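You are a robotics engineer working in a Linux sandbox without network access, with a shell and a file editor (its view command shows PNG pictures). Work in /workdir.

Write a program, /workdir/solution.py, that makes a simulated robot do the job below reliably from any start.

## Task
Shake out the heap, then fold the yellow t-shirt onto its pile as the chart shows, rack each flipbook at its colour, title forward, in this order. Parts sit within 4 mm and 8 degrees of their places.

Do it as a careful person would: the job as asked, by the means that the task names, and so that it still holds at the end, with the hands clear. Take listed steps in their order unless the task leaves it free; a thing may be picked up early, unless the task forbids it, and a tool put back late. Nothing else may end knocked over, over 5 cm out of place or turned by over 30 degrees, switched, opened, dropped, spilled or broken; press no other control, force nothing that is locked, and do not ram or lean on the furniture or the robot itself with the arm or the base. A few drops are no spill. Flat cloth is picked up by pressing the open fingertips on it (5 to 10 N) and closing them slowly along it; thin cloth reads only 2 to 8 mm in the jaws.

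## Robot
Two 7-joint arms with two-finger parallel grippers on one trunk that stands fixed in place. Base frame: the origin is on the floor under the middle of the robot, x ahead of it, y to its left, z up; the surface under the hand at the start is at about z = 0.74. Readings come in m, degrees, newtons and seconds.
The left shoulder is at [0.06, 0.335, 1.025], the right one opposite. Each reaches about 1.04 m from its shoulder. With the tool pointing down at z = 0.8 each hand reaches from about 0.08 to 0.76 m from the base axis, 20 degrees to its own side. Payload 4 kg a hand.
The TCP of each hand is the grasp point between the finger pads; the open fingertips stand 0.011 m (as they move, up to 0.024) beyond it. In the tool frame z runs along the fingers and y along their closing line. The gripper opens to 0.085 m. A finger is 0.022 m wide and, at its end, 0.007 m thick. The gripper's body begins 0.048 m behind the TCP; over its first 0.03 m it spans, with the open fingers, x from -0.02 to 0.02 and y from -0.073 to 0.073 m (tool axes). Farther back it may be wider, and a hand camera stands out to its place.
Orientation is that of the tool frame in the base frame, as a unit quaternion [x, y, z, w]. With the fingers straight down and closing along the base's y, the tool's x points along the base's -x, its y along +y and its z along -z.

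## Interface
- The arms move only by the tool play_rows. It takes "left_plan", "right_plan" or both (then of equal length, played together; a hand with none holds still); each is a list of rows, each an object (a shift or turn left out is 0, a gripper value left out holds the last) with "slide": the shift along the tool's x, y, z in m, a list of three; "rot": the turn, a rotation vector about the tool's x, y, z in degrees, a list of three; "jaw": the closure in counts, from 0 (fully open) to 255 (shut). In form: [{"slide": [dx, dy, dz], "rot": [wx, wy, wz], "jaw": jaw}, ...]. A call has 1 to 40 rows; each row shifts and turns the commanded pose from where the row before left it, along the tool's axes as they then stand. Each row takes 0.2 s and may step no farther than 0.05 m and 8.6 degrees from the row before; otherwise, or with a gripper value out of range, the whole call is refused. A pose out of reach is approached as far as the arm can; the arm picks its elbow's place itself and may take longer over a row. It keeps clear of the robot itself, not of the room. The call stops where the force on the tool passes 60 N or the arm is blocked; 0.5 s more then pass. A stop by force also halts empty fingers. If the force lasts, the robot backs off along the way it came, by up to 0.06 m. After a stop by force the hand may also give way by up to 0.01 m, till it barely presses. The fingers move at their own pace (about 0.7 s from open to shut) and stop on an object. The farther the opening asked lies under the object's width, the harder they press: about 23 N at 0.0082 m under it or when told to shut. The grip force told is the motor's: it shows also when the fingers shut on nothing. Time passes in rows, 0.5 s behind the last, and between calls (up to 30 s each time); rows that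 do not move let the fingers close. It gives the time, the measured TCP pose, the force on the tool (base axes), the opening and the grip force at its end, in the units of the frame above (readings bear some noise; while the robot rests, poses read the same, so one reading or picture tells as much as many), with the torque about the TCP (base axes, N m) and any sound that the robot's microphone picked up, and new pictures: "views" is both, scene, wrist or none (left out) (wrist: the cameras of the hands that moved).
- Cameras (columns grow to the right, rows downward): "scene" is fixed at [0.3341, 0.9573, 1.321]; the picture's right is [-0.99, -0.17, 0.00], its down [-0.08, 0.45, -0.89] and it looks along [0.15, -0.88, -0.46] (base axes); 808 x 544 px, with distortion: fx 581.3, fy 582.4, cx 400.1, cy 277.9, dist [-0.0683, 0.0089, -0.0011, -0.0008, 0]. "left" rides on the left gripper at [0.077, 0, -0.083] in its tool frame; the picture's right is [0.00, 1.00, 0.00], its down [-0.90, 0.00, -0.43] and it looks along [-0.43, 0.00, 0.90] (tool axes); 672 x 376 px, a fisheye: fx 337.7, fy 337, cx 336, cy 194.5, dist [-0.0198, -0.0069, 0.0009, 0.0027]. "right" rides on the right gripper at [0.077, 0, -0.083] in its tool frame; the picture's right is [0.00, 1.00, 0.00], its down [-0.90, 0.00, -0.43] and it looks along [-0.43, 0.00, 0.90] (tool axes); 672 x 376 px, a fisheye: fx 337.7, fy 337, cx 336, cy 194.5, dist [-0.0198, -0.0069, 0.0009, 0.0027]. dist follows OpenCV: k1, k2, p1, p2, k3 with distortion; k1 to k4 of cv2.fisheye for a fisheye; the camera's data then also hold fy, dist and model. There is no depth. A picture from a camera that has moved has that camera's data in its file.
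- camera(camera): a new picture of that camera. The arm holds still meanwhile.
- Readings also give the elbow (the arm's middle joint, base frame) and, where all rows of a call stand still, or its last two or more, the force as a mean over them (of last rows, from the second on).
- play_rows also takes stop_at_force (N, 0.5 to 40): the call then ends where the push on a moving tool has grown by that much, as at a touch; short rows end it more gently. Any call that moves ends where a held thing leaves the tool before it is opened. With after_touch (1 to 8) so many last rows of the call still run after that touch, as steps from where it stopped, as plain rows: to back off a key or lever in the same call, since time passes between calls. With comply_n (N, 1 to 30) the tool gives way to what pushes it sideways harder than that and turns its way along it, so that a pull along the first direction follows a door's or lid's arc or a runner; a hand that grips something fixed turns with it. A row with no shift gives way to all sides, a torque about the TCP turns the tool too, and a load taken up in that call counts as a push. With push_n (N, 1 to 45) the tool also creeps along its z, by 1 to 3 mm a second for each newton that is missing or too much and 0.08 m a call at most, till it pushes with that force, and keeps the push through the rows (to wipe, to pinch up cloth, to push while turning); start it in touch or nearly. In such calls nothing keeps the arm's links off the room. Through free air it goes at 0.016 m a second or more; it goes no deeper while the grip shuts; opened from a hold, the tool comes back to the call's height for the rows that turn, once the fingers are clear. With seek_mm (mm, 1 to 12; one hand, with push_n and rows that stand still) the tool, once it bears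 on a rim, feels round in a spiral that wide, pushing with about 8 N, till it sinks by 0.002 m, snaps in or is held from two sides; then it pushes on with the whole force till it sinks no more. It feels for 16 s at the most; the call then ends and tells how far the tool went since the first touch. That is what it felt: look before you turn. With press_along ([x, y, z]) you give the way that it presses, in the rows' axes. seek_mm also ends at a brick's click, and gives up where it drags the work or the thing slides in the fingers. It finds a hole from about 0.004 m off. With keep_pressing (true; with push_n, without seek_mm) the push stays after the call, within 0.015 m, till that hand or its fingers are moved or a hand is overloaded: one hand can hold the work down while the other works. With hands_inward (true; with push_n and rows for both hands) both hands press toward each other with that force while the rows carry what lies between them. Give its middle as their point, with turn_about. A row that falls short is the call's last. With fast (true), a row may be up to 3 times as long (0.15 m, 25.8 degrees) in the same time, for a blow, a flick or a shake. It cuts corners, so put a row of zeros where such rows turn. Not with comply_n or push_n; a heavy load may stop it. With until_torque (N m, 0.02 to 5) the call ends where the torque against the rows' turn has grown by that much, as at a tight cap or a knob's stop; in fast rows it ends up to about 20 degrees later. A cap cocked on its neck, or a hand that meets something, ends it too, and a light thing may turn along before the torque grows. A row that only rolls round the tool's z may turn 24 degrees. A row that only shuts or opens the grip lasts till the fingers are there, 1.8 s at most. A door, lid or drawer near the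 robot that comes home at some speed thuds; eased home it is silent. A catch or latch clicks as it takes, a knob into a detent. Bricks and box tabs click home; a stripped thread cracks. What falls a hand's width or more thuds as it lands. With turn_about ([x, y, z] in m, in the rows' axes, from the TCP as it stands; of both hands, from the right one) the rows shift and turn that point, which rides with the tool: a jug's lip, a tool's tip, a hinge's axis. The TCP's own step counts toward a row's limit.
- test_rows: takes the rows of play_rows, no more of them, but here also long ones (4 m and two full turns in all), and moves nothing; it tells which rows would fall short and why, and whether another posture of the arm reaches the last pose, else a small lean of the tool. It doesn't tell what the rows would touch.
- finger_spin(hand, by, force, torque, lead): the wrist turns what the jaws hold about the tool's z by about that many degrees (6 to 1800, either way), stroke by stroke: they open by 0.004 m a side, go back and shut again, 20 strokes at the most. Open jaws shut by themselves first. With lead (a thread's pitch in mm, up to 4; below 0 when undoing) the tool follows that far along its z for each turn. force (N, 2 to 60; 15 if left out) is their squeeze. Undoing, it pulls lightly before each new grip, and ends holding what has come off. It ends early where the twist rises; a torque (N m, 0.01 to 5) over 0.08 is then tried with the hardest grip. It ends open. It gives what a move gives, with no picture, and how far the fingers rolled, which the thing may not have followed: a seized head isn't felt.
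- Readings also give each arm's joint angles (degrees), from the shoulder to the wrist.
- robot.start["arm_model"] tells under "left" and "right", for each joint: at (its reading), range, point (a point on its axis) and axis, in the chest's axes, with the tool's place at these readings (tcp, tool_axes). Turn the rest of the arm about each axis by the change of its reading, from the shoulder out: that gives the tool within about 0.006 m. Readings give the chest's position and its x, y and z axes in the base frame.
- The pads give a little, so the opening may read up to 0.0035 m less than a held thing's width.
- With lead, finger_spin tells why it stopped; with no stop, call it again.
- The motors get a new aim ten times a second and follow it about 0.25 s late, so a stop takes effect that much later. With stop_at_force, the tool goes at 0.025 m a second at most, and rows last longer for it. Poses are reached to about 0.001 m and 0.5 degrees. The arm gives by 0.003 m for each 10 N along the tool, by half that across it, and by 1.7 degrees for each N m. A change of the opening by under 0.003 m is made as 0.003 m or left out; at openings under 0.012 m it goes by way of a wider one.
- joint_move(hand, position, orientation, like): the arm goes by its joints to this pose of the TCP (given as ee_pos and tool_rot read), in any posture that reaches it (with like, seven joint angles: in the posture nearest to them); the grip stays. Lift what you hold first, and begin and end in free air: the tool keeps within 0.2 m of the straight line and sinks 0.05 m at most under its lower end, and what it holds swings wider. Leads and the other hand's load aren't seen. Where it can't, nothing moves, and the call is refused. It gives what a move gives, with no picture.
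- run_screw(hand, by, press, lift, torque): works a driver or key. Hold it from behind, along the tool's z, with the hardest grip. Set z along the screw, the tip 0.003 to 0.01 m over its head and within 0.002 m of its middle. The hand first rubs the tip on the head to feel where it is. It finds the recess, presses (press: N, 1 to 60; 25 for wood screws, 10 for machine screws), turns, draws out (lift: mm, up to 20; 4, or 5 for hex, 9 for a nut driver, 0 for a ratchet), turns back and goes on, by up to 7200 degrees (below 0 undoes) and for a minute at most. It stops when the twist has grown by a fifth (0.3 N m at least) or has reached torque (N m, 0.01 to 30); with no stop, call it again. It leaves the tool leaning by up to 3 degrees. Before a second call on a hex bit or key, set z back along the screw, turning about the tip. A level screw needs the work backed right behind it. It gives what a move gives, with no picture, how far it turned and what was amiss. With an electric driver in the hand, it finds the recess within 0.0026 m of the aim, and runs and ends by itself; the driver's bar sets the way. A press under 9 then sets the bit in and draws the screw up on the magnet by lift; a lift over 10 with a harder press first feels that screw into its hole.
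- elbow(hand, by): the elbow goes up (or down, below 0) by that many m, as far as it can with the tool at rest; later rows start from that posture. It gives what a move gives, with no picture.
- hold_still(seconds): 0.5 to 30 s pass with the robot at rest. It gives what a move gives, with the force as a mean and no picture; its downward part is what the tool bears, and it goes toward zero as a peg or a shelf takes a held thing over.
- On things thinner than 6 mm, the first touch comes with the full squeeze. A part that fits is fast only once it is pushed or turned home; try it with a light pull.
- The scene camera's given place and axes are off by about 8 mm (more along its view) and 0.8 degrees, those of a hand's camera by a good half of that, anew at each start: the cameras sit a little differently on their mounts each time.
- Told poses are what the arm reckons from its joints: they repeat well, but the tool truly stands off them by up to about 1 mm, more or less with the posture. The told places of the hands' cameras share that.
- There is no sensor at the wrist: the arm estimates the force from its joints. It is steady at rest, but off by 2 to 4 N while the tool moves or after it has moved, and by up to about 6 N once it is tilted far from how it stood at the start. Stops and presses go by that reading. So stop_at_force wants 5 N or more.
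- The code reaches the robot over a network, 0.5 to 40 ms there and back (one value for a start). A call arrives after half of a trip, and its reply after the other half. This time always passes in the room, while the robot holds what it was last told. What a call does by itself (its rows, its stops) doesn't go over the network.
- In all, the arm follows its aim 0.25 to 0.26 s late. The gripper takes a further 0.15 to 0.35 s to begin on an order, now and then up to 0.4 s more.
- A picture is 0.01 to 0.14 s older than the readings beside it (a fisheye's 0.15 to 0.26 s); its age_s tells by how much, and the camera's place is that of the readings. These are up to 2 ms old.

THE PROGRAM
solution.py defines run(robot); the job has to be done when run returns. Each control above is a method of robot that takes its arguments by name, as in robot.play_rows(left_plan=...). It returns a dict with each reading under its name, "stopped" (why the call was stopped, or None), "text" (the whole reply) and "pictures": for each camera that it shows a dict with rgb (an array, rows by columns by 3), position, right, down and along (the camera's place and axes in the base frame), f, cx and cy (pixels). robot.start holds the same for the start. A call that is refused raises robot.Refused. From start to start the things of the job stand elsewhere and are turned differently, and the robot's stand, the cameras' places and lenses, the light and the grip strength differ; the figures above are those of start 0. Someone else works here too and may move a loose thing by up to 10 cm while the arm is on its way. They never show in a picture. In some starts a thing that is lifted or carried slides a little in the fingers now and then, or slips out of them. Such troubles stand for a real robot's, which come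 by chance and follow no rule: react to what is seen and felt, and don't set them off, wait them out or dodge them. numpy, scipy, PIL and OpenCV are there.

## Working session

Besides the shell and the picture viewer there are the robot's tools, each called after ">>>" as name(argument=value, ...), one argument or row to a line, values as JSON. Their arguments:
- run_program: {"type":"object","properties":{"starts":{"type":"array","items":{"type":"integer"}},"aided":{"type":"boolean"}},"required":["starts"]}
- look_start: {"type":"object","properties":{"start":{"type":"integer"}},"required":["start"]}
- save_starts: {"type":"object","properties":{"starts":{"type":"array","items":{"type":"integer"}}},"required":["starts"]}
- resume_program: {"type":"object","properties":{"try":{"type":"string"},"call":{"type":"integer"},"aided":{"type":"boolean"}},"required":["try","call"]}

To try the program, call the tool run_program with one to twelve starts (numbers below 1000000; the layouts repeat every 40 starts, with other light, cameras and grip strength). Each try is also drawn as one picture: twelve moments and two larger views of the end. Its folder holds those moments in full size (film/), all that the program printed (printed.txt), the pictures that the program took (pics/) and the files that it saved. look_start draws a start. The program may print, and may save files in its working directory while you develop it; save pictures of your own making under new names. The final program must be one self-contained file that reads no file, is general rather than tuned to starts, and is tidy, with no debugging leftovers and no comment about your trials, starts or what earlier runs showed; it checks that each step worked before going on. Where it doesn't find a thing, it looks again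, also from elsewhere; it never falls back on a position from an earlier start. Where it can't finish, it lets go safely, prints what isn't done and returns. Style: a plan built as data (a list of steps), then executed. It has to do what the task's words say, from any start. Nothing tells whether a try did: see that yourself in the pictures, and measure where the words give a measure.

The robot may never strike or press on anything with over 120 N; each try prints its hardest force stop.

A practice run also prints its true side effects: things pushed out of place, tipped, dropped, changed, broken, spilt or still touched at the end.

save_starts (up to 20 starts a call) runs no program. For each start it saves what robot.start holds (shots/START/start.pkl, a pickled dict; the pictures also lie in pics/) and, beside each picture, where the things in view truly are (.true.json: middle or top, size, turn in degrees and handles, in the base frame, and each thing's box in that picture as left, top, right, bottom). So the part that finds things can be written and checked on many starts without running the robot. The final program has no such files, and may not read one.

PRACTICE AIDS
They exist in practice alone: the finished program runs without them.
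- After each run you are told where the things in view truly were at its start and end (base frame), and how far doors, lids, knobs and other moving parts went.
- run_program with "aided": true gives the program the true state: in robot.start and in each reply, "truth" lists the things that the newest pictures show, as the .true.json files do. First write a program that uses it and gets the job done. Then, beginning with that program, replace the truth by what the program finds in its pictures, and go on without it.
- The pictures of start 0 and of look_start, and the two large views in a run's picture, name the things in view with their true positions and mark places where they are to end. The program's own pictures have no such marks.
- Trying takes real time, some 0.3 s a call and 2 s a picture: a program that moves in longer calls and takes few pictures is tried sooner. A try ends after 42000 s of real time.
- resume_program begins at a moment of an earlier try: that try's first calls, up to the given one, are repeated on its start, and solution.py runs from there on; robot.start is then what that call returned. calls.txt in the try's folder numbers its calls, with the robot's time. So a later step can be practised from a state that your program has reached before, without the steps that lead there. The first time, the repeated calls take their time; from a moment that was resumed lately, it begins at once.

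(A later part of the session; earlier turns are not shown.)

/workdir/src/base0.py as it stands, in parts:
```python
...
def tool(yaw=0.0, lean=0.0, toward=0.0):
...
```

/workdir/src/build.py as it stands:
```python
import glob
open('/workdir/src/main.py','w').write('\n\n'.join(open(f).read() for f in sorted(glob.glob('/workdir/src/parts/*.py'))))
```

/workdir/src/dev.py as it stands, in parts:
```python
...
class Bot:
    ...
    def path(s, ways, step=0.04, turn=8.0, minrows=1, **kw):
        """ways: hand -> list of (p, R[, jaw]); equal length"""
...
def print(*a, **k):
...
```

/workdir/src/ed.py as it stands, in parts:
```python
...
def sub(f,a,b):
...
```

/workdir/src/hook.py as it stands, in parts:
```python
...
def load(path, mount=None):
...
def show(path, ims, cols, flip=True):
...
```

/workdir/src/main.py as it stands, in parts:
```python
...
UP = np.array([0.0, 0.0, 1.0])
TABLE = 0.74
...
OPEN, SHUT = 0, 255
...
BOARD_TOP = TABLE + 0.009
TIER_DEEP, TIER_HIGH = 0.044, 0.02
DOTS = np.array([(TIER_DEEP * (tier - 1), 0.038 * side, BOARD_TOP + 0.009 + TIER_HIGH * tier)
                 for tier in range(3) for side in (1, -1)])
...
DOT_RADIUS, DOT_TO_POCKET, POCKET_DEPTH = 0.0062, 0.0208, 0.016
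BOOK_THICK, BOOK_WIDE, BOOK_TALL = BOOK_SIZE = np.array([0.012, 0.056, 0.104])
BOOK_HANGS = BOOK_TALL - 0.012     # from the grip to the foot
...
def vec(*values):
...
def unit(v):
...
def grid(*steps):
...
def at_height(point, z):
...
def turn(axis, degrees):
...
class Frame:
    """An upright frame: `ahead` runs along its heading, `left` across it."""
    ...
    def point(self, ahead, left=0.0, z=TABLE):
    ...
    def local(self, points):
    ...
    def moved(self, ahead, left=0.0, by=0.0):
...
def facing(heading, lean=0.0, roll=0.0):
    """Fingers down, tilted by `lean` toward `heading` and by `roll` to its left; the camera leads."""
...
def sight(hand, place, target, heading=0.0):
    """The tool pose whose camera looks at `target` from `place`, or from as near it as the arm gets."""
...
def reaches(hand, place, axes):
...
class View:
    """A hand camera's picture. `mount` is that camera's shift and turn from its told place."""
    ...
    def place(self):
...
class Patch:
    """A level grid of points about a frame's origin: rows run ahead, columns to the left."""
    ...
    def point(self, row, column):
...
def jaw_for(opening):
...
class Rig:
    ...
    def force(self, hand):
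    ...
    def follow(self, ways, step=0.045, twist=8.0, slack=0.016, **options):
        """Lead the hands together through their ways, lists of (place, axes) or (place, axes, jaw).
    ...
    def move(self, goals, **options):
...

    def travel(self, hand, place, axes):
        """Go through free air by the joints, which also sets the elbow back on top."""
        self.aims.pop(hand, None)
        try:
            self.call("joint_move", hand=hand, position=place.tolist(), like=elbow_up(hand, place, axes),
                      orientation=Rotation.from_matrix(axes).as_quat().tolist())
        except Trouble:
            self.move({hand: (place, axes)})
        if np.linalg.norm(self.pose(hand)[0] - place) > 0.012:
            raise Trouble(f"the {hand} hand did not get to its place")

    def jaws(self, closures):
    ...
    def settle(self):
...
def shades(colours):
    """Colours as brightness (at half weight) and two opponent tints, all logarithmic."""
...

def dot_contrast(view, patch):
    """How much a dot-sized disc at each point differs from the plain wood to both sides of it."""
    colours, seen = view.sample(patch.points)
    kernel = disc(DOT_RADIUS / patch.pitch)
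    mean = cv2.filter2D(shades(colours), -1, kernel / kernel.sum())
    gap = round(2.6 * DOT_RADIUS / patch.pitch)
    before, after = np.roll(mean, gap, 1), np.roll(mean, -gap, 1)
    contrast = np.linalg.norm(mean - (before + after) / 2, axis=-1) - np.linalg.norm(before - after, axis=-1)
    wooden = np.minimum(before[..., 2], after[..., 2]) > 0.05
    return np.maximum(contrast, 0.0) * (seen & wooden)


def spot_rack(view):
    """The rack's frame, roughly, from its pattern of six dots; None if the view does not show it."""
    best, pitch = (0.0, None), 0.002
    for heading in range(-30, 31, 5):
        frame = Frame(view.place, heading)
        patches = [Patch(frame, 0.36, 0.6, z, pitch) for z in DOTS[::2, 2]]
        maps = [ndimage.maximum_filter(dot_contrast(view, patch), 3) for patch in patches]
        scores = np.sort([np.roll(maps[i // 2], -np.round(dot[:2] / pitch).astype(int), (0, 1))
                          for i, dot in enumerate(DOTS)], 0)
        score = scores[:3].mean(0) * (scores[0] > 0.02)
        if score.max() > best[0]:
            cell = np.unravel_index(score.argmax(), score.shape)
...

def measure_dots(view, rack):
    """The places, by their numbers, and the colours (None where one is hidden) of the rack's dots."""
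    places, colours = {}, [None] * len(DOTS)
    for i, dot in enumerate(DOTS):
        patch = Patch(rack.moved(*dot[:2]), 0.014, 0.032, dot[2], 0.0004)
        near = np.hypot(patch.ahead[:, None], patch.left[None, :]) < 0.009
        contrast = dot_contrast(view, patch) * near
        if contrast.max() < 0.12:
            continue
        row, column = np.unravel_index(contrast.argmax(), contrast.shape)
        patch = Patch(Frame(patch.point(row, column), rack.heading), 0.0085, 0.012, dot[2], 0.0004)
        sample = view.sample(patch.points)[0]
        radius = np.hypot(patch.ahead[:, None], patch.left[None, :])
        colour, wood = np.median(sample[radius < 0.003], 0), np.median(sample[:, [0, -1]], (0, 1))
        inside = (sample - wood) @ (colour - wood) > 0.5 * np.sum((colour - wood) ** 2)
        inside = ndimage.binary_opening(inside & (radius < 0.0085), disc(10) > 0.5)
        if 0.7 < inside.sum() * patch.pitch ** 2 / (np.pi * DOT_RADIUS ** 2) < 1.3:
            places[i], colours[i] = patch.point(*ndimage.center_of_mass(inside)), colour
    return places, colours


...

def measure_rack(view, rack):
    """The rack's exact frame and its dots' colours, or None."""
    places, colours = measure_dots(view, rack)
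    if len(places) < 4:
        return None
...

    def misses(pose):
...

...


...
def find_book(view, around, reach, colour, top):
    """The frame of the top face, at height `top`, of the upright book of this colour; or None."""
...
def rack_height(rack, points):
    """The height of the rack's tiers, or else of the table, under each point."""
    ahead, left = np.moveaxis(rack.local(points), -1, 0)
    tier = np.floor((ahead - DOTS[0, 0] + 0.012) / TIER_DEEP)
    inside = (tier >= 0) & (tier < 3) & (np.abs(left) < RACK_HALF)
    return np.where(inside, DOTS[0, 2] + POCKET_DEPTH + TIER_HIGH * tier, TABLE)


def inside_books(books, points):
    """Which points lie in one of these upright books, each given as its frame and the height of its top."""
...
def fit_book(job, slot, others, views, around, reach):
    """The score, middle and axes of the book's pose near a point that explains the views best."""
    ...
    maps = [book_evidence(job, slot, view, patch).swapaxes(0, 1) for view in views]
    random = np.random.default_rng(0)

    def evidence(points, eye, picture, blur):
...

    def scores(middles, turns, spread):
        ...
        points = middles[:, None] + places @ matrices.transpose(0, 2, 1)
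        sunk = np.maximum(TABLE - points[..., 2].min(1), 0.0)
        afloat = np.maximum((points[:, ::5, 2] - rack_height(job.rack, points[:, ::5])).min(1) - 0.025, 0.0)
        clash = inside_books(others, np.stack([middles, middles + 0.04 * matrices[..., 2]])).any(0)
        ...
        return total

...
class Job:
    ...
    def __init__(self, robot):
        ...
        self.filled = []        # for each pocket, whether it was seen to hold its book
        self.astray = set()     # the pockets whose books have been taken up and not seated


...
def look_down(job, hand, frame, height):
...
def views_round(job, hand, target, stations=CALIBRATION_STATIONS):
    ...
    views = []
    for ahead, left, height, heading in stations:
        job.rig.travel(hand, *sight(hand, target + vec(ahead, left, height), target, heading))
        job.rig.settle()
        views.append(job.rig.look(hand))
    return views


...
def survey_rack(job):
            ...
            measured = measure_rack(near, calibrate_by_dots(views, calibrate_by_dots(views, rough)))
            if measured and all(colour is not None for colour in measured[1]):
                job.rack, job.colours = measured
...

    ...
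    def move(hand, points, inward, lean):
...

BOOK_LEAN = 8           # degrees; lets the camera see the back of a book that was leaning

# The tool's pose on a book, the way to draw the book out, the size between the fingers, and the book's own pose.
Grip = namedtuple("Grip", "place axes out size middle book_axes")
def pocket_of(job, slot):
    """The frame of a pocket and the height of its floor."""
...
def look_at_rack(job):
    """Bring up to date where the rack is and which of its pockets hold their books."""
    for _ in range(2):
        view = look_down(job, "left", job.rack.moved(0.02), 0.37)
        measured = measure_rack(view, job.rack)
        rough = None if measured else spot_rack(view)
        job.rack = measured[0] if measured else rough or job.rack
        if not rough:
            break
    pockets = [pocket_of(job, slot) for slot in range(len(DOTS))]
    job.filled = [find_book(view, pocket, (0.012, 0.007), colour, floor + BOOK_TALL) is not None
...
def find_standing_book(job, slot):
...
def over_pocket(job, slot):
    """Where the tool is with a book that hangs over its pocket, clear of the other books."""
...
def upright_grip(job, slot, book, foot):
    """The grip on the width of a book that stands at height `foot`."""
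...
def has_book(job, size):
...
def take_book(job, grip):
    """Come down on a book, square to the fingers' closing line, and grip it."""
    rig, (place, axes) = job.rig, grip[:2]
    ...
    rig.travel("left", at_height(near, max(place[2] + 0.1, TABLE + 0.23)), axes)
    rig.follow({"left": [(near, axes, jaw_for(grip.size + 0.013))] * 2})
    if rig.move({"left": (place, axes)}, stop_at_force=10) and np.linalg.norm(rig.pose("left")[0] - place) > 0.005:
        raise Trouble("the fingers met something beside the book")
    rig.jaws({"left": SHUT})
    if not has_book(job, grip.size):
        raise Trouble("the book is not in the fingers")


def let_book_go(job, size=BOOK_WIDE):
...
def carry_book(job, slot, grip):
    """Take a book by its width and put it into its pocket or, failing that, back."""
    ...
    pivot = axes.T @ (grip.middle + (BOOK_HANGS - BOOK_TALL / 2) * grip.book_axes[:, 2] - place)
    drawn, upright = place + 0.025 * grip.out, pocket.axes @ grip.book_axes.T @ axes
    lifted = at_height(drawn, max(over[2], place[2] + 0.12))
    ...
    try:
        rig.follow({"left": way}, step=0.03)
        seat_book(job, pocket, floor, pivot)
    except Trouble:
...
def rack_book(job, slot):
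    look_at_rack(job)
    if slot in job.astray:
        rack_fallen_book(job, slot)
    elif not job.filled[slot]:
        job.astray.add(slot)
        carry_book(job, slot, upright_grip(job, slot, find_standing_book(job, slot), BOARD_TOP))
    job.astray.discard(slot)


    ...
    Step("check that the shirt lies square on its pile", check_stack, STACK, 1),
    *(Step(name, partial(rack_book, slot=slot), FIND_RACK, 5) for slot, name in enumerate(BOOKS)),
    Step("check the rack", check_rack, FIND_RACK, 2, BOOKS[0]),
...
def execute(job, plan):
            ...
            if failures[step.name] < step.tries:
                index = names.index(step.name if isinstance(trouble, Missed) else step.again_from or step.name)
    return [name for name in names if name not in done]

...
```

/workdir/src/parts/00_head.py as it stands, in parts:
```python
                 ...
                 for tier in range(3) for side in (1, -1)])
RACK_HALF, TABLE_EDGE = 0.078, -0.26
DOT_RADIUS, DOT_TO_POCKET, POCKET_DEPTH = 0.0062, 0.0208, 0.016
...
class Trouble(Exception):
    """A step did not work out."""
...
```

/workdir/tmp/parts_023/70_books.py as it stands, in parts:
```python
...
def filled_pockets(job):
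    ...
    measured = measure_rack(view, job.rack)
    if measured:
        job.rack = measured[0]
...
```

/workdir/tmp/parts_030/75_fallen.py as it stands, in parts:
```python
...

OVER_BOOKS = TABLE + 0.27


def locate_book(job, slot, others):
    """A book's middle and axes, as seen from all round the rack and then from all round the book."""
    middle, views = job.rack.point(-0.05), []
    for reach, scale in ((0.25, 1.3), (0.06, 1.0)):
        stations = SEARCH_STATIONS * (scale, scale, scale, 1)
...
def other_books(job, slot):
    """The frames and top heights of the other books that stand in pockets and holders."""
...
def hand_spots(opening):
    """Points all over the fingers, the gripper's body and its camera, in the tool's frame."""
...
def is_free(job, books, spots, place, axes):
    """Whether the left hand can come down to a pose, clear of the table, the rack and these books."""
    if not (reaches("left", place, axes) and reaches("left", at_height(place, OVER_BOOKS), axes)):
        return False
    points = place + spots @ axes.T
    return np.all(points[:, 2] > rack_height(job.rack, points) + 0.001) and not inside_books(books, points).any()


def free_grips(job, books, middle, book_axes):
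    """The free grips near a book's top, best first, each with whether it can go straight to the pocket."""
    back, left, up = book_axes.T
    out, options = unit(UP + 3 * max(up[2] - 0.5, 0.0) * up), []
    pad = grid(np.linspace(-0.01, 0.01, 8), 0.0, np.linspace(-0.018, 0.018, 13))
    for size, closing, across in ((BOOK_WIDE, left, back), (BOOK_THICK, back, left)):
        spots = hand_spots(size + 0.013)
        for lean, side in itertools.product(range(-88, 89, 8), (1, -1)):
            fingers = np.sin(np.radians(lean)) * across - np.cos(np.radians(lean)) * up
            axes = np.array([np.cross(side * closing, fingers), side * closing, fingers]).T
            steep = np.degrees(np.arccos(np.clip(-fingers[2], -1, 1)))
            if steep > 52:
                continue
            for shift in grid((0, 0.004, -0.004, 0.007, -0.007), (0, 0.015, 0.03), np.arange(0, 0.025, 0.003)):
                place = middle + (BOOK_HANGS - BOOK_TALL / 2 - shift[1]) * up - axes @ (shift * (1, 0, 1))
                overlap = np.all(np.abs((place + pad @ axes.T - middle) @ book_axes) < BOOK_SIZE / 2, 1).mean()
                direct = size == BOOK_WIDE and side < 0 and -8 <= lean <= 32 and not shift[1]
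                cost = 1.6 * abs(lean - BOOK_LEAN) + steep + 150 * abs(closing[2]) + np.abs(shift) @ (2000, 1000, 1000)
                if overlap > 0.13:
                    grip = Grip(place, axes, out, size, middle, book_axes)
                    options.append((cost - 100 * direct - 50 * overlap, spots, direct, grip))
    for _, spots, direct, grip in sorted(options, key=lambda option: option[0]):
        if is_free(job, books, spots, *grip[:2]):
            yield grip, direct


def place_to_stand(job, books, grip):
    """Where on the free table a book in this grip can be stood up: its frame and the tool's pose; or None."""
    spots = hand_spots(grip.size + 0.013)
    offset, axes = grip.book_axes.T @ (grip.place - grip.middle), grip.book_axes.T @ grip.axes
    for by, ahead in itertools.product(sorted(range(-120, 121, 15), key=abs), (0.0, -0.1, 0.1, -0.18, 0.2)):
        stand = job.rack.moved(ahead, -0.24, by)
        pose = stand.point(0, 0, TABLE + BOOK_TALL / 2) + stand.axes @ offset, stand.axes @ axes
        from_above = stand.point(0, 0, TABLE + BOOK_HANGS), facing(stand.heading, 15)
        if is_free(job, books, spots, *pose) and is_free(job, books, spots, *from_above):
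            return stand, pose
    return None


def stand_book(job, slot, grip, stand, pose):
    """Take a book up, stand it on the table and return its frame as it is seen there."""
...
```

View /workdir/tmp/m.png

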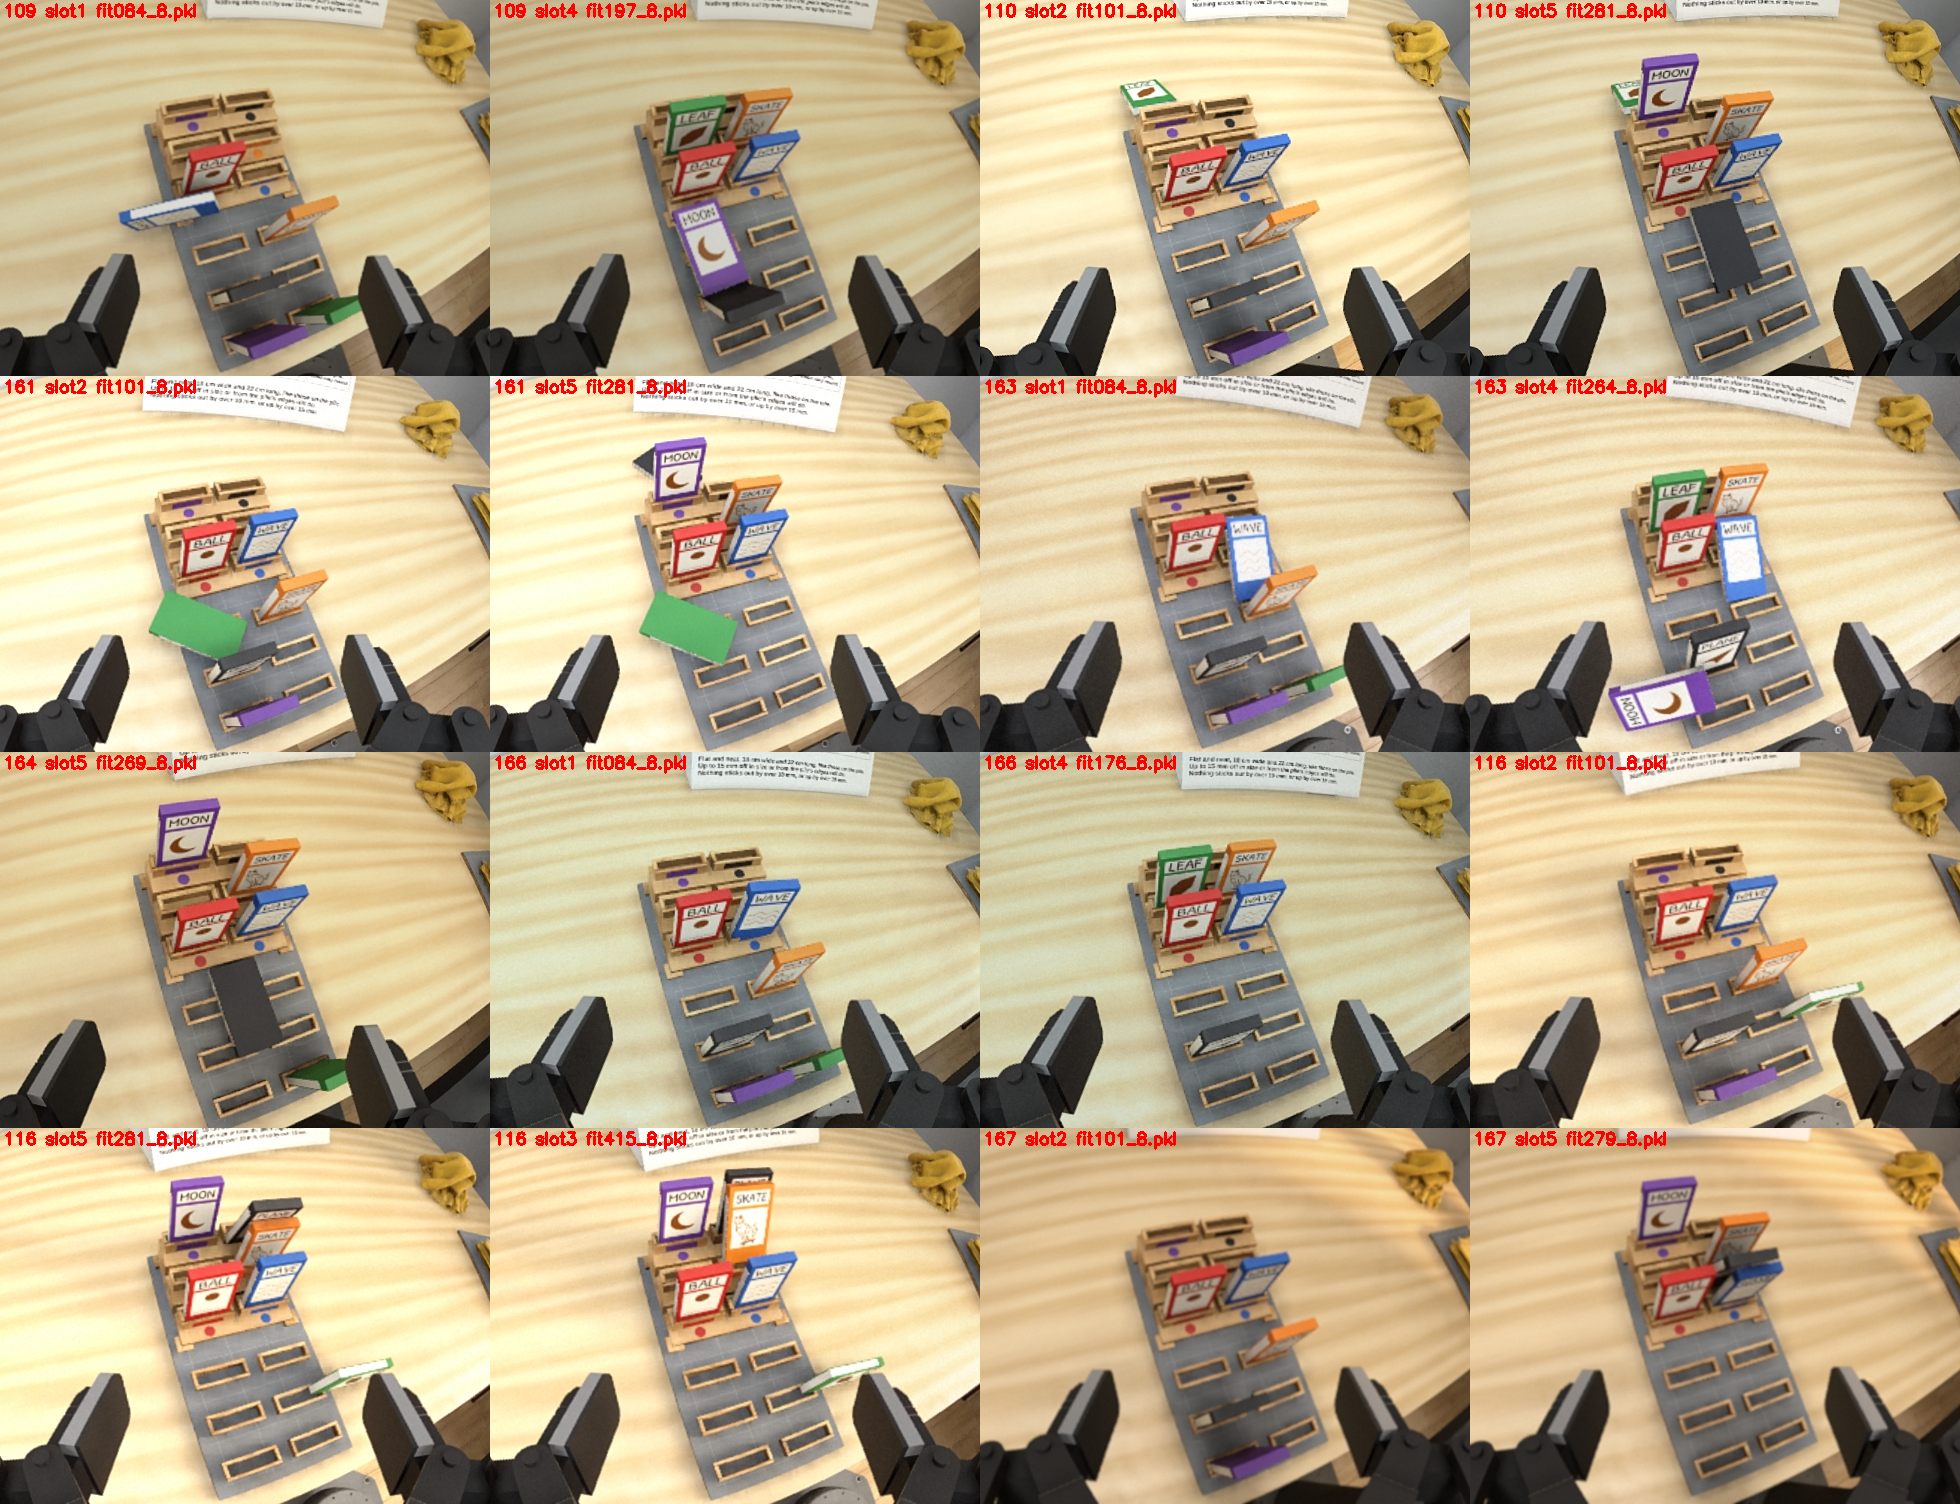

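```bash
cd /workdir; cat tmp/t27.py; grep -v TRUTH runs/031_start164/log.txt | grep -B6 "did not get to" | cut -c1-200 | head -30; grep -E "^fit|^FIT" runs/031_start116/log.txt | head -4; grep -E "^fit|^FIT" runs/031_start167/log.txt | head -6;  grep -E "^fit|^FIT" runs/031_start166/log.txt | head -8; cat src/ed.py
```

```text
import sys,time; sys.path.insert(0,'/workdir/tmp')
from t22 import *
import re
def cases():
    out=[]
    for d in sorted(glob.glob('/workdir/runs/029_start*')):
        fs=sorted(glob.glob(d+'/fit*.pkl')); prev=None
        for i,f in enumerate(fs):
            if not f.endswith('_4.pkl'): continue
            g=fs[i+1] if i+1<len(fs) and fs[i+1].endswith('_8.pkl') else f
            vs,rack,colours,slot,T,around=pickle.load(open(g,'rb'))
            key=(slot,sorted(tuple(np.round(t['centre'],2)) for t in T))
            if key!=prev: out.append(g)
            prev=key
    return out
def loadf(p):
    vs,rack,colours,slot,T,around=pickle.load(open(p,'rb')); views=[]
    for d in vs:
        v=main.View.__new__(main.View); v.__dict__.update(d); views.append(v)
    return type("J",(),dict(rack=rack,colours=colours)),slot,views,T,around
if __name__=='__main__':
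    C=cases()
    if len(sys.argv)==1:
        for i,p in enumerate(C): print(i,p.split('029_')[1],loadf(p)[1],end='; ')
    else:
        ims=[]
        for a in sys.argv[1:]:
            J,slot,views,T,around=loadf(C[int(a)])
            tt=min(T,key=lambda t:np.linalg.norm(np.array(t['centre'])-around)-(0.2 if t['tilt']>20 else 0))
            for v in views[-4:]:
                c=v.pixels(np.array(tt['centre'])); im=cv2.resize(cv2.getRectSubPix(v.rgb,(150,150),(float(c[0]),float(c[1]))),(240,240),interpolation=cv2.INTER_CUBIC)
                cv2.putText(im,a,(3,14),0,0.5,(255,0,0),1); ims.append(im)
        show('/workdir/tmp/m.png',ims,8,flip=False)
       l [0.3567 0.0809 0.974 ] F [-1.9, -0.1, -1.6] op 0.0853 0.0 q [55, 30, 2, 87, 17, 86, -75]
96 hold_still  settle<views_round<locate_book<rack_fallen_book<rack_book t 182.2 real 1  
97 camera left look<views_round<locate_book<rack_fallen_book<rack_book t 182.2 real 1  
   REFUSED joint_move travel<views_round<locate_book<rack_fallen_book<rack_book joint_move was refused: it found no way there; nothing moved
98 play_rows  follow<follow2<move<travel<views_round t 184.0 real 1  {'left hand out of reach, approached as far as the arm can': "row 6 (row 6: the arm would meet the robot's body; short by 0.014 m a
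       l [0.2204 0.0882 0.952 ] F [0.6, -0.7, 0.6] op 0.0853 0.0 q [104, 26, 10, 118, 36, 74, -131]
Trouble at 'rack the book of pocket 3': the left hand did not get to its place
--
       l [0.356  0.0819 0.9739] F [-0.9, 0.8, -1.8] op 0.0853 0.1 q [55, 30, 2, 87, 17, 86, -75]
126 hold_still  settle<views_round<locate_book<rack_fallen_book<rack_book t 246.2 real 1  
127 camera left look<views_round<locate_book<rack_fallen_book<rack_book t 246.2 real 1  
   REFUSED joint_move travel<views_round<locate_book<rack_fallen_book<rack_book joint_move was refused: it found no way there; nothing moved
128 play_rows  follow<follow2<move<travel<views_round t 248.0 real 1  {'left hand out of reach, approached as far as the arm can': "row 6 (row 6: the arm would meet the robot's body; short by 0.014 m 
       l [0.2197 0.0879 0.9527] F [-1.3, -1.2, 0.3] op 0.0853 0.1 q [103, 25, 10, 118, 36, 74, -130]
Trouble at 'rack the book of pocket 3': the left hand did not get to its place
--
       l [0.3563 0.081  0.9739] F [-2.4, 0.1, -0.5] op 0.0853 0.1 q [55, 30, 2, 87, 17, 86, -75]
156 hold_still  settle<views_round<locate_book<rack_fallen_book<rack_book t 310.3 real 1  
157 camera left look<views_round<locate_book<rack_fallen_book<rack_book t 310.3 real 1  
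   REFUSED joint_move travel<views_round<locate_book<rack_fallen_book<rack_book joint_move was refused: it found no way there; nothing moved
158 play_rows  follow<follow2<move<travel<views_round t 312.1 real 1  {'left hand out of reach, approached as far as the arm can': "row 6 (row 6: the arm would meet the robot's body; short by 0.014 m 
       l [0.2194 0.0882 0.9527] F [-0.8, -0.5, -0.7] op 0.0853 0.0 q [103, 26, 10, 118, 36, 74, -130]
Trouble at 'rack the book of pocket 3': the left hand did not get to its place
--
       l [0.3564 0.082  0.9738] F [0.0, -0.6, -2.2] op 0.0853 0.1 q [54, 30, 1, 87, 17, 86, -76]
186 hold_still  settle<views_round<locate_book<rack_fallen_book<rack_book t 374.4 real 1  
187 camera left look<views_round<locate_book<rack_fallen_book<rack_book t 374.4 real 1  
   REFUSED joint_move travel<views_round<locate_book<rack_fallen_book<rack_book joint_move was refused: it found no way there; nothing moved
188 play_rows  follow<follow2<move<travel<views_round t 376.1 real 1  {'left hand out of reach, approached as far as the arm can': "row 6 (row 6: the arm would meet the robot's body; short by 0.014 m 
       l [0.2192 0.0893 0.9529] F [-1.1, -0.8, 0.0] op 0.0853 0.0 q [104, 25, 10, 118, 36, 74, -130]
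fit 7.096716100090683e-05 [0.4378 0.076  0.8031] [-163.1331   -8.1085  -37.9228]
FIT 2 err [  22.8 -118.    23.1] tilt 39 105 yaw 101 90.0
fit -1.1226219148187479e-05 [ 0.4169 -0.0408  0.7938] [174.3357  13.876   -4.8775]
FIT 2 err [   1.9 -234.8   13.8] tilt 15 105 yaw 86 90.0
fit -9.868793717280555e-06 [0.2208 0.0262 0.8034] [-48.6584  -0.7527 -21.9625]
FIT 2 err [-199.2 -186.8    2.4] tilt 22 0 yaw -139 -90.0
fit -0.00010059748354616566 [0.1069 0.1281 0.8201] [110.9596 -18.4656  33.2429]
FIT 2 err [-203.1 -168.9   19.1] tilt 38 0 yaw 33 -90.0
fit -9.58162823789128e-06 [0.181  0.049  0.7984] [-48.5961   6.6437 -22.5862]
FIT 2 err [-129.  -248.    -2.6] tilt 23 0 yaw -136 -90.0
fit 0.0011838285810258768 [0.4902 0.3231 0.8223] [-5.2035  0.6879 -0.4094]
FIT 1 err [ 1.2  0.1 -2.7] tilt 1 0 yaw -95 -95.0
fit 0.0012103602990530054 [0.4907 0.3234 0.8229] [-4.7971  0.1208 -0.2062]
FIT 1 err [ 1.7  0.4 -2.1] tilt 0 0 yaw -95 -95.0
fit 0.00024902196978809546 [0.7434 0.1176 0.8174] [  7.6381 -16.7402  44.899 ]
FIT 4 err [ 202.4 -198.4  -11.6] tilt 47 0 yaw -66 -90.0
fit 0.00044955140959091085 [0.8145 0.1174 0.7686] [-4.092  17.464  89.7169]
FIT 4 err [ 273.5 -198.6  -60.4] tilt 90 0 yaw 177 -90.0
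P='/workdir/src/parts/'
def sub(f,a,b):
    import glob
    f=glob.glob(P+f+'*')[0]
    s=open(f).read(); assert s.count(a)==1,(f,a,s.count(a)); open(f,'w').write(s.replace(a,b))
```

```bash
cd /workdir/src; cp -r parts ../tmp/parts_031; cat > /tmp/e1.py <<'E'
from ed import sub
# rack tracking by colour
sub('40','''def dot_contrast(view, patch):
    """How much a dot-sized disc at each point differs from the plain wood to both sides of it."""''',
'''def dot_contrast(view, patch, colour=None):
    """How much a dot-sized disc, of this colour if one is given, stands out from plain wood at each point."""''')
sub('40','''    return np.maximum(contrast, 0.0) * (seen & wooden)


def spot_rack(view):
    """The rack's frame, roughly, from its pattern of six dots; None if the view does not show it."""
    best, pitch = (0.0, None), 0.002
    for heading in range(-30, 31, 5):
        frame = Frame(view.place, heading)
        patches = [Patch(frame, 0.36, 0.6, z, pitch) for z in DOTS[::2, 2]]
        maps = [ndimage.maximum_filter(dot_contrast(view, patch), 3) for patch in patches]
        scores = np.sort([np.roll(maps[i // 2], -np.round(dot[:2] / pitch).astype(int), (0, 1))
                          for i, dot in enumerate(DOTS)], 0)
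        score = scores[:3].mean(0) * (scores[0] > 0.02)
''','''    alike = colour is None or np.linalg.norm((mean - shades(colour))[..., 1:], axis=-1) < 0.35
    return np.maximum(contrast, 0.0) * (seen & wooden & alike)


def spot_rack(view, colours=UNKNOWN):
    """The rack's frame, roughly, from all six dots or from two of known colours; None if it does not show."""
    best, pitch = (0.0, None), 0.002
    for heading in range(-30, 31, 5):
        frame, scores = Frame(view.place, heading), []
        patches = [Patch(frame, 0.36, 0.6, z, pitch) for z in DOTS[:, 2]]
        for dot, patch, colour in zip(DOTS, patches, colours):
            contrast = ndimage.maximum_filter(dot_contrast(view, patch, colour), 3)
            scores.append(np.roll(contrast, -np.round(dot[:2] / pitch).astype(int), (0, 1)))
        scores = np.sort(scores, 0)
        score = scores[:3].mean(0) * (scores[0] > 0.02) if colours is UNKNOWN else scores[:-1].sum(0)
''')
sub('40','''def measure_dots(view, rack):
    """The places, by their numbers, and the colours (None where one is hidden) of the rack's dots."""
    places, colours = {}, [None] * len(DOTS)''','''def measure_dots(view, rack, known=UNKNOWN):
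    """The places, by their numbers, and the colours (None where one is hidden) of the rack's dots."""
    places, colours = {}, list(UNKNOWN)''')
sub('40','contrast = dot_contrast(view, patch) * near','contrast = dot_contrast(view, patch, known[i]) * near')
sub('40','''def measure_rack(view, rack):
    """The rack's exact frame and its dots' colours, or None."""
    places, colours = measure_dots(view, rack)
    if len(places) < 4:''','''def measure_rack(view, rack, known=UNKNOWN):
    """The rack's exact frame and its dots' colours, or None."""
    places, colours = measure_dots(view, rack, known)
    if len(places) < (len(DOTS) if known is UNKNOWN else 2):''')
sub('60','''            if measured and all(colour is not None for colour in measured[1]):''','''            if measured:''')
sub('00','''RACK_HALF, TABLE_EDGE = 0.078, -0.26''','''UNKNOWN = (None,) * len(DOTS)     # the dots' colours before they are seen
RACK_HALF, BOARD_ENDS, HOLDER_TOP, TABLE_EDGE = 0.078, (-0.24, 0.088), BOARD_TOP + 0.012, -0.26''')
sub('70','''    for _ in range(2):
        view = look_down(job, "left", job.rack.moved(0.02), 0.37)
        measured = measure_rack(view, job.rack)
        rough = None if measured else spot_rack(view)
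        job.rack = measured[0] if measured else rough or job.rack
        if not rough:
            break
''','''    for ahead in (0.02, 0.02, -0.06, 0.1, 0.02):
        view = look_down(job, "left", job.rack.moved(ahead), 0.37)
        measured = measure_rack(view, job.rack, job.colours)
        if measured:
            break
        job.rack = spot_rack(view, job.colours) or job.rack
    else:
        raise Trouble("the rack is not to be seen")
    job.rack = measured[0]
''')
# load check
sub('70','''    """Come down on a book, square to the fingers' closing line, and grip it."""''','''    """Come down on a book, square to the fingers' closing line, grip it and draw it out a little."""''')
sub('70','''    if rig.move({"left": (place, axes)}, stop_at_force=10) and np.linalg.norm(rig.pose("left")[0] - place) > 0.005:
        raise Trouble("the fingers met something beside the book")
    rig.jaws({"left": SHUT})
    if not has_book(job, grip.size):
        raise Trouble("the book is not in the fingers")
''','''    if rig.move({"left": (place, axes)}, stop_at_force=10) and np.linalg.norm(rig.pose("left")[0] - place) > 0.009:
        raise Trouble("the fingers met something beside the book")
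    rig.jaws({"left": SHUT})
    if not has_book(job, grip.size):
        raise Trouble("the book is not in the fingers")
    rig.move({"left": (place + DRAW * grip.out, axes)})
    print("load", rig.force("left") - unloaded)
    if (unloaded - rig.force("left"))[2] > 5.5:
        rig.move({"left": (place, axes)}, stop_at_force=20)
        raise Trouble("the book is stuck")
''')
sub('70','''    rig.follow({"left": [(near, axes, jaw_for(grip.size + 0.013))] * 2})
''','''    rig.follow({"left": [(near, axes, jaw_for(grip.size + 0.013))] * 2})
    unloaded = rig.force("left")
''')
sub('70','''BOOK_LEAN = 8           # degrees; lets the camera see the back of a book that was leaning
''','''BOOK_LEAN = 8           # degrees; lets the camera see the back of a book that was leaning
DRAW = 0.025            # takes a book's foot out of its holder
''')
sub('70','drawn, upright = place + 0.025 * grip.out,','drawn, upright = place + DRAW * grip.out,')
sub('70','''        rig.follow({"left": way}, step=0.03)
        seat_book''','''        rig.follow({"left": way[1:]}, step=0.03)
        seat_book''')
# holders in the height model
sub('45','''    """The height of the rack's tiers, or else of the table, under each point."""
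    ahead, left = np.moveaxis(rack.local(points), -1, 0)
    tier = np.floor((ahead - DOTS[0, 0] + 0.012) / TIER_DEEP)
    inside = (tier >= 0) & (tier < 3) & (np.abs(left) < RACK_HALF)
    return np.where(inside, DOTS[0, 2] + POCKET_DEPTH + TIER_HIGH * tier, TABLE)
''','''    """The height of the rack's tiers, of the holders before them, or else of the table, under each point."""
    ahead, left = np.moveaxis(rack.local(points), -1, 0)
    tier = np.minimum(np.floor((ahead - DOTS[0, 0] + 0.012) / TIER_DEEP), 2)
    on_board = (ahead > BOARD_ENDS[0]) & (ahead < BOARD_ENDS[1]) & (np.abs(left) < RACK_HALF)
    return np.where(on_board, np.where(tier < 0, HOLDER_TOP, DOTS[0, 2] + POCKET_DEPTH + TIER_HIGH * tier), TABLE)
''')
sub('00','(-0.24, 0.088), BOARD_TOP + 0.012','(-0.225, 0.077), BOARD_TOP + 0.012')
sub('45','''        sunk = np.maximum(TABLE - points[..., 2].min(1), 0.0)
''','''        sunk = np.maximum(TABLE - points[..., 2].min(1), rack_height(job.rack, middles) + 0.004 - middles[:, 2]).clip(0)
''')
sub('45','''    random = np.random.default_rng(0)
''','''    random = job.random
''')
sub('60','''        self.astray = set()     # the pockets whose books have been taken up and not seated
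''','''        self.astray = Counter()     # for each pocket, the tries since its book was taken up and not seated
        self.random = np.random.default_rng(0)
''')
sub('70','''    if slot in job.astray:
        rack_fallen_book(job, slot)
    elif not job.filled[slot]:
        job.astray.add(slot)
        carry_book(job, slot, upright_grip(job, slot, find_standing_book(job, slot), BOARD_TOP))
    job.astray.discard(slot)
''','''    job.astray[slot] += 1
    if job.astray[slot] > 1:
        rack_fallen_book(job, slot)
    elif not job.filled[slot]:
        carry_book(job, slot, upright_grip(job, slot, find_standing_book(job, slot), BOARD_TOP))
    job.astray[slot] = 0
''')
sub('60','the tries since its book was taken up and not seated','how often in a row its book failed to get there')
sub('60','''    for ahead, left, height, heading in stations:
        job.rig.travel(hand, *sight(hand, target + vec(ahead, left, height), target, heading))
        job.rig.settle()
''','''    for ahead, left, height, heading in stations:
        job.rig.travel(hand, *sight(hand, target + vec(ahead, left, height), target, heading), slack=0.1)
        job.rig.settle()
''')
sub('30','''    def travel(self, hand, place, axes):''','''    def travel(self, hand, place, axes, slack=0.012):''')
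sub('30','''            self.move({hand: (place, axes)})
        if np.linalg.norm(self.pose(hand)[0] - place) > 0.012:''','''            self.move({hand: (place, axes)}, slack=slack)
        if np.linalg.norm(self.pose(hand)[0] - place) > slack:''')
sub('90','''                index = names.index(step.name if isinstance(trouble, Missed) else step.again_from or step.name)
''','''                again = names.index(step.name if isinstance(trouble, Missed) else step.again_from or step.name)
                for name in names[again:index - 1]:
                    del failures[name]
                index = again
''')
sub('90','FIND_RACK, 5) for slot','FIND_RACK, 3) for slot')
s=open('parts/75_fallen.py').read()
a=s.index('def free_grips'); 
s=s[:a]+'''def free_grips(job, books, middle, book_axes):
    """For each way the tool can point, the free grip nearest the book's top; with what it costs."""
    back, left, up = book_axes.T
    out = unit(UP + 3 * max(up[2] - 0.5, 0.0) * up)
    pad = grid(np.linspace(-0.01, 0.01, 8), 0.0, np.linspace(-0.018, 0.018, 13))
    shifts = grid((0, 0.004, -0.004, 0.007, -0.007), np.arange(0, 0.08, 0.015), np.arange(0, 0.025, 0.003))
    efforts = np.abs(shifts) @ (2000, 1000, 1000)
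    for size, closing, across in ((BOOK_WIDE, left, back), (BOOK_THICK, back, left)):
        spots = hand_spots(size + 0.013)
        for lean, side in itertools.product(range(-176, 180, 8), (1, -1)):
            fingers = np.sin(np.radians(lean)) * across - np.cos(np.radians(lean)) * up
            axes = np.array([np.cross(side * closing, fingers), side * closing, fingers]).T
            steep = np.degrees(np.arccos(np.clip(-fingers[2], -1, 1)))
            if steep > 52:
                continue
            places = middle + (BOOK_HANGS - BOOK_TALL / 2 - shifts[:, 1:2]) * up - (shifts * (1, 0, 1)) @ axes.T
            touching = np.abs((places[:, None] + pad @ axes.T - middle) @ book_axes) < BOOK_SIZE / 2
            overlaps = touching.all(-1).mean(-1)
            costs = efforts - 50 * overlaps + 1.6 * abs(lean - BOOK_LEAN) + steep + 150 * abs(closing[2])
            for i in np.argsort(costs):
                if overlaps[i] > 0.13 and is_free(job, books, spots, places[i], axes):
                    direct = size == BOOK_WIDE and side < 0 and -8 <= lean <= 32 and not shifts[i, 1]
                    yield costs[i] - 100 * direct, direct, Grip(places[i], axes, out, size, middle, book_axes)
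                    break


def place_to_rest(job, books, grip, rest):
    """Where on the free table a gripped book can be put down in this attitude: a frame and the tool's pose."""
    spots, height = hand_spots(grip.size + 0.013), np.abs(rest[2]) @ BOOK_SIZE / 2
    offset, axes = rest @ grip.book_axes.T @ (grip.place - grip.middle), rest @ grip.book_axes.T @ grip.axes
    for by, ahead in itertools.product(sorted(range(-165, 181, 15), key=abs), (0.0, -0.1, 0.1, -0.18, 0.2)):
        spot = job.rack.moved(ahead, -0.24, by)
        pose = spot.point(0, 0, TABLE + height + 0.01) + spot.axes @ offset, spot.axes @ axes
        from_above = spot.point(0, 0, TABLE + BOOK_HANGS), facing(spot.heading, 15)
        if is_free(job, books, spots, *pose) and (rest is not UPRIGHT or is_free(job, books, spots, *from_above)):
            return spot, pose
    return None


def put_book(job, grip, place, axes):
    """Take a book up and put it down on the table under this pose of the tool."""
    rig = job.rig
    take_book(job, grip)
    rig.move({"left": (at_height(rig.pose("left")[0], OVER_BOOKS), grip.axes)}, step=0.03)
    rig.travel("left", at_height(place, OVER_BOOKS), axes)
    rig.follow({"left": [(place + 0.012 * UP, axes)] * 2})
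    rig.move({"left": (place - 0.02 * UP, axes)}, stop_at_force=7)
    let_book_go(job, grip.size)


def rack_by_grip(job, slot, books, grip, direct):
    """Rack a book in this grip, at once or after standing it on the table; False if the grip allows neither."""
    if not direct or not reaches("left", over_pocket(job, slot), job.rack.axes @ grip.book_axes.T @ grip.axes):
        standing = place_to_rest(job, books, grip, UPRIGHT)
        if standing is None:
            return False
        spot, pose = standing
        print("stand", grip.place, grip.axes[:, 2], spot.origin, spot.heading)
        put_book(job, grip, *pose)
        view = look_down(job, "left", Frame(spot.origin), 0.37)
        book = find_book(view, spot, (0.025, 0.025), job.colours[slot], TABLE + BOOK_TALL)
        if book is None:
            raise Trouble("the book does not stand where it was put")
        grip = upright_grip(job, slot, book, TABLE)
    carry_book(job, slot, grip)
    return True


def lay_aside(job, books, grips):
    """Lay a book on the free table, where the fingers can get at its top, and return that place."""
    for grip, rest in itertools.product(grips, LYING):
        lying = (rest @ grip.book_axes.T @ grip.axes)[2, 2] < -0.35 and place_to_rest(job, books, grip, rest)
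        if lying:
            print("aside", grip.place, grip.axes[:, 2], lying[0].origin, lying[0].heading)
            put_book(job, grip, *lying[1])
            return lying[0].origin
    raise Trouble("the fingers cannot get at the book where it lies")


def rack_fallen_book(job, slot):
    """Find a book in whatever pose and rack it. The more tries have failed, the more the grip is varied."""
    books, (pocket, floor) = other_books(job, slot), pocket_of(job, slot)
    around, variety = job.rack.point(-0.05, -0.03), 25 * (job.astray[slot] - 2)
    for _ in range(2):
        middle, book_axes = locate_book(job, slot, books, around)
        if job.filled[slot] and np.linalg.norm(middle - pocket.point(0, 0, floor + BOOK_TALL / 2)) < 0.006:
            return
        options = sorted(free_grips(job, books, middle, book_axes),
                         key=lambda option: job.random.normal(option[0], variety))
        if any(rack_by_grip(job, slot, books, grip, direct) for _, direct, grip in options):
            return
        around = lay_aside(job, books, [grip for *_, grip in options])
    raise Trouble("the book cannot be stood up")
'''
s=s.replace('''OVER_BOOKS = TABLE + 0.27
''','''OVER_BOOKS = TABLE + 0.27
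UPRIGHT, *LYING = np.eye(3), turn("y", 90), turn("y", -90), turn("x", 90), turn("x", -90)
''').replace('''def locate_book(job, slot, others):
    """A book's middle and axes, as seen from all round the rack and then from all round the book."""
    middle, views = job.rack.point(-0.05), []
''','''def locate_book(job, slot, others, middle):
    """A book's middle and axes, as seen from all round a point and then from all round the book."""
    views = []
''')
s=s.replace('''    if not (reaches("left", place, axes) and reaches("left", at_height(place, OVER_BOOKS), axes)):
        return False
    points = place + spots @ axes.T
    return np.all(points[:, 2] > rack_height(job.rack, points) + 0.001) and not inside_books(books, points).any()
''','''    points = place + spots @ axes.T
    if np.any(points[:, 2] < rack_height(job.rack, points) + 0.001) or inside_books(books, points).any():
        return False
    return reaches("left", place, axes) and reaches("left", at_height(place, OVER_BOOKS), axes)
''')
open('parts/75_fallen.py','w').write(s)
E
python3 /tmp/e1.py && python3 build.py; cd ..
cat > tmp/t38.py <<'E'
"""offline: refit + plan for the first fit of each slot in run 031/029"""
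import sys,glob,pickle,os,time
sys.path.insert(0,'/workdir/src')
import numpy as np, main
from hook import *
main.print=lambda *a:None
from multiprocessing import Pool
def num(p): return int(os.path.basename(p)[3:].split('_')[0].split('.')[0])
def cases(run):
    out=[]
    for d in sorted(glob.glob(f'runs/{run}_start*')):
        seen=set()
        for f in sorted(glob.glob(d+'/fit*_8.pkl'),key=num):
            slot=pickle.load(open(f,'rb'))[3]
            if slot not in seen and num(f)<300: seen.add(slot); out.append(f)
    return out
def one(f):
    t=time.time()
    vs,rack,colours,slot,T,around=pickle.load(open(f,'rb')); views=[]
    for d in vs: v=main.View.__new__(main.View); v.__dict__.update(d); views.append(v)
    j=[p for p in sorted(glob.glob(os.path.dirname(f)+'/job*.pkl'),key=num) if num(p)<num(f)][-1]
    filled=pickle.load(open(j,'rb'))['filled']
    J=type("J",(),dict(rack=rack,colours=colours,filled=filled,random=np.random.default_rng(1)))
    books=[(Frame(t_['centre'],t_['yaw']+90),t_['centre'][2]+0.052) for t_ in T if t_['tilt']<8]
    s0,m0,a0=fit_book(J,slot,[],views[:4],rack.point(-0.05,-0.03),0.25)
    sc,mid,ax=fit_book(J,slot,[],views,m0,0.06)
    tt=min(T,key=lambda t:np.linalg.norm(np.array(t['centre'])-mid))
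    books=[b for b in books if np.linalg.norm((b[0].origin-mid)[:2])>0.012]
    t1=time.time()
    opts=sorted(free_grips(J,books,mid,ax),key=lambda o:o[0]); res='NONE'
    for c,direct,g in opts:
        d='%.0f f %s off %s'%(1000*g.size,np.round(g.axes[:,2],1),np.round(1000*ax.T@(g.place-mid)))
        if direct and reaches('left',over_pocket(J,slot),rack.axes@ax.T@g.axes): res='direct '+d; break
        st=place_to_rest(J,books,g,UPRIGHT)
        if st: res='stand '+d+' h %.0f'%st[0].heading; break
    else:
        for (c,direct,g),k in itertools.product(opts,range(4)):
            st=(LYING[k]@ax.T@g.axes)[2,2]<-0.35 and place_to_rest(J,books,g,LYING[k])
            if st:
                res='aside %d %.0f off %s h %.0f'%(k,1000*g.size,np.round(1000*ax.T@(g.place-mid)),st[0].heading)
                ax2=st[0].axes@LYING[k]; m2=st[0].point(0,0,TABLE+np.abs(LYING[k][2])@BOOK_SIZE/2)
                res+=' then '+str(any(place_to_rest(J,books,o[2],UPRIGHT) for o in sorted(free_grips(J,books,m2,ax2),key=lambda o:o[0]))); break
    return '%s s%d sc %.1f err %s tilt %.0f/%.0f n %d %s (%.0f+%.0fs)'%(f.split('start')[1][:11],slot,1e4*sc,np.round(1000*(mid-tt['centre'])),np.degrees(np.arccos(ax[2,2])),tt['tilt'],len(opts),res,t1-t,time.time()-t1)
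if __name__=='__main__':
    with Pool(6) as p:
        for r in p.imap(one,cases(sys.argv[1])): print(r)
E
nproc; OMP_NUM_THREADS=1 python3 tmp/t38.py 031
```

```text
2Traceback (most recent call last):
  File "/tmp/e1.py", line 1, in <module>
    from ed import sub
ModuleNotFoundError: No module named 'ed'
multiprocessing.pool.RemoteTraceback: 
"""
Traceback (most recent call last):
  File "/workdir/tmp/t38.py", line 30, in one
    opts=sorted(free_grips(J,books,mid,ax),key=lambda o:o[0]); res='NONE'
ValueError: The truth value of an array with more than one element is ambiguous. Use a.any() or a.all()
"""

The above exception was the direct cause of the following exception:

Traceback (most recent call last):
  File "/workdir/tmp/t38.py", line 46, in <module>
    for r in p.imap(one,cases(sys.argv[1])): print(r)
             ~~~~~~^^^^^^^^^^^^^^^^^^^^^^^^
ValueError: The truth value of an array with more than one element is ambiguous. Use a.any() or a.all()
```

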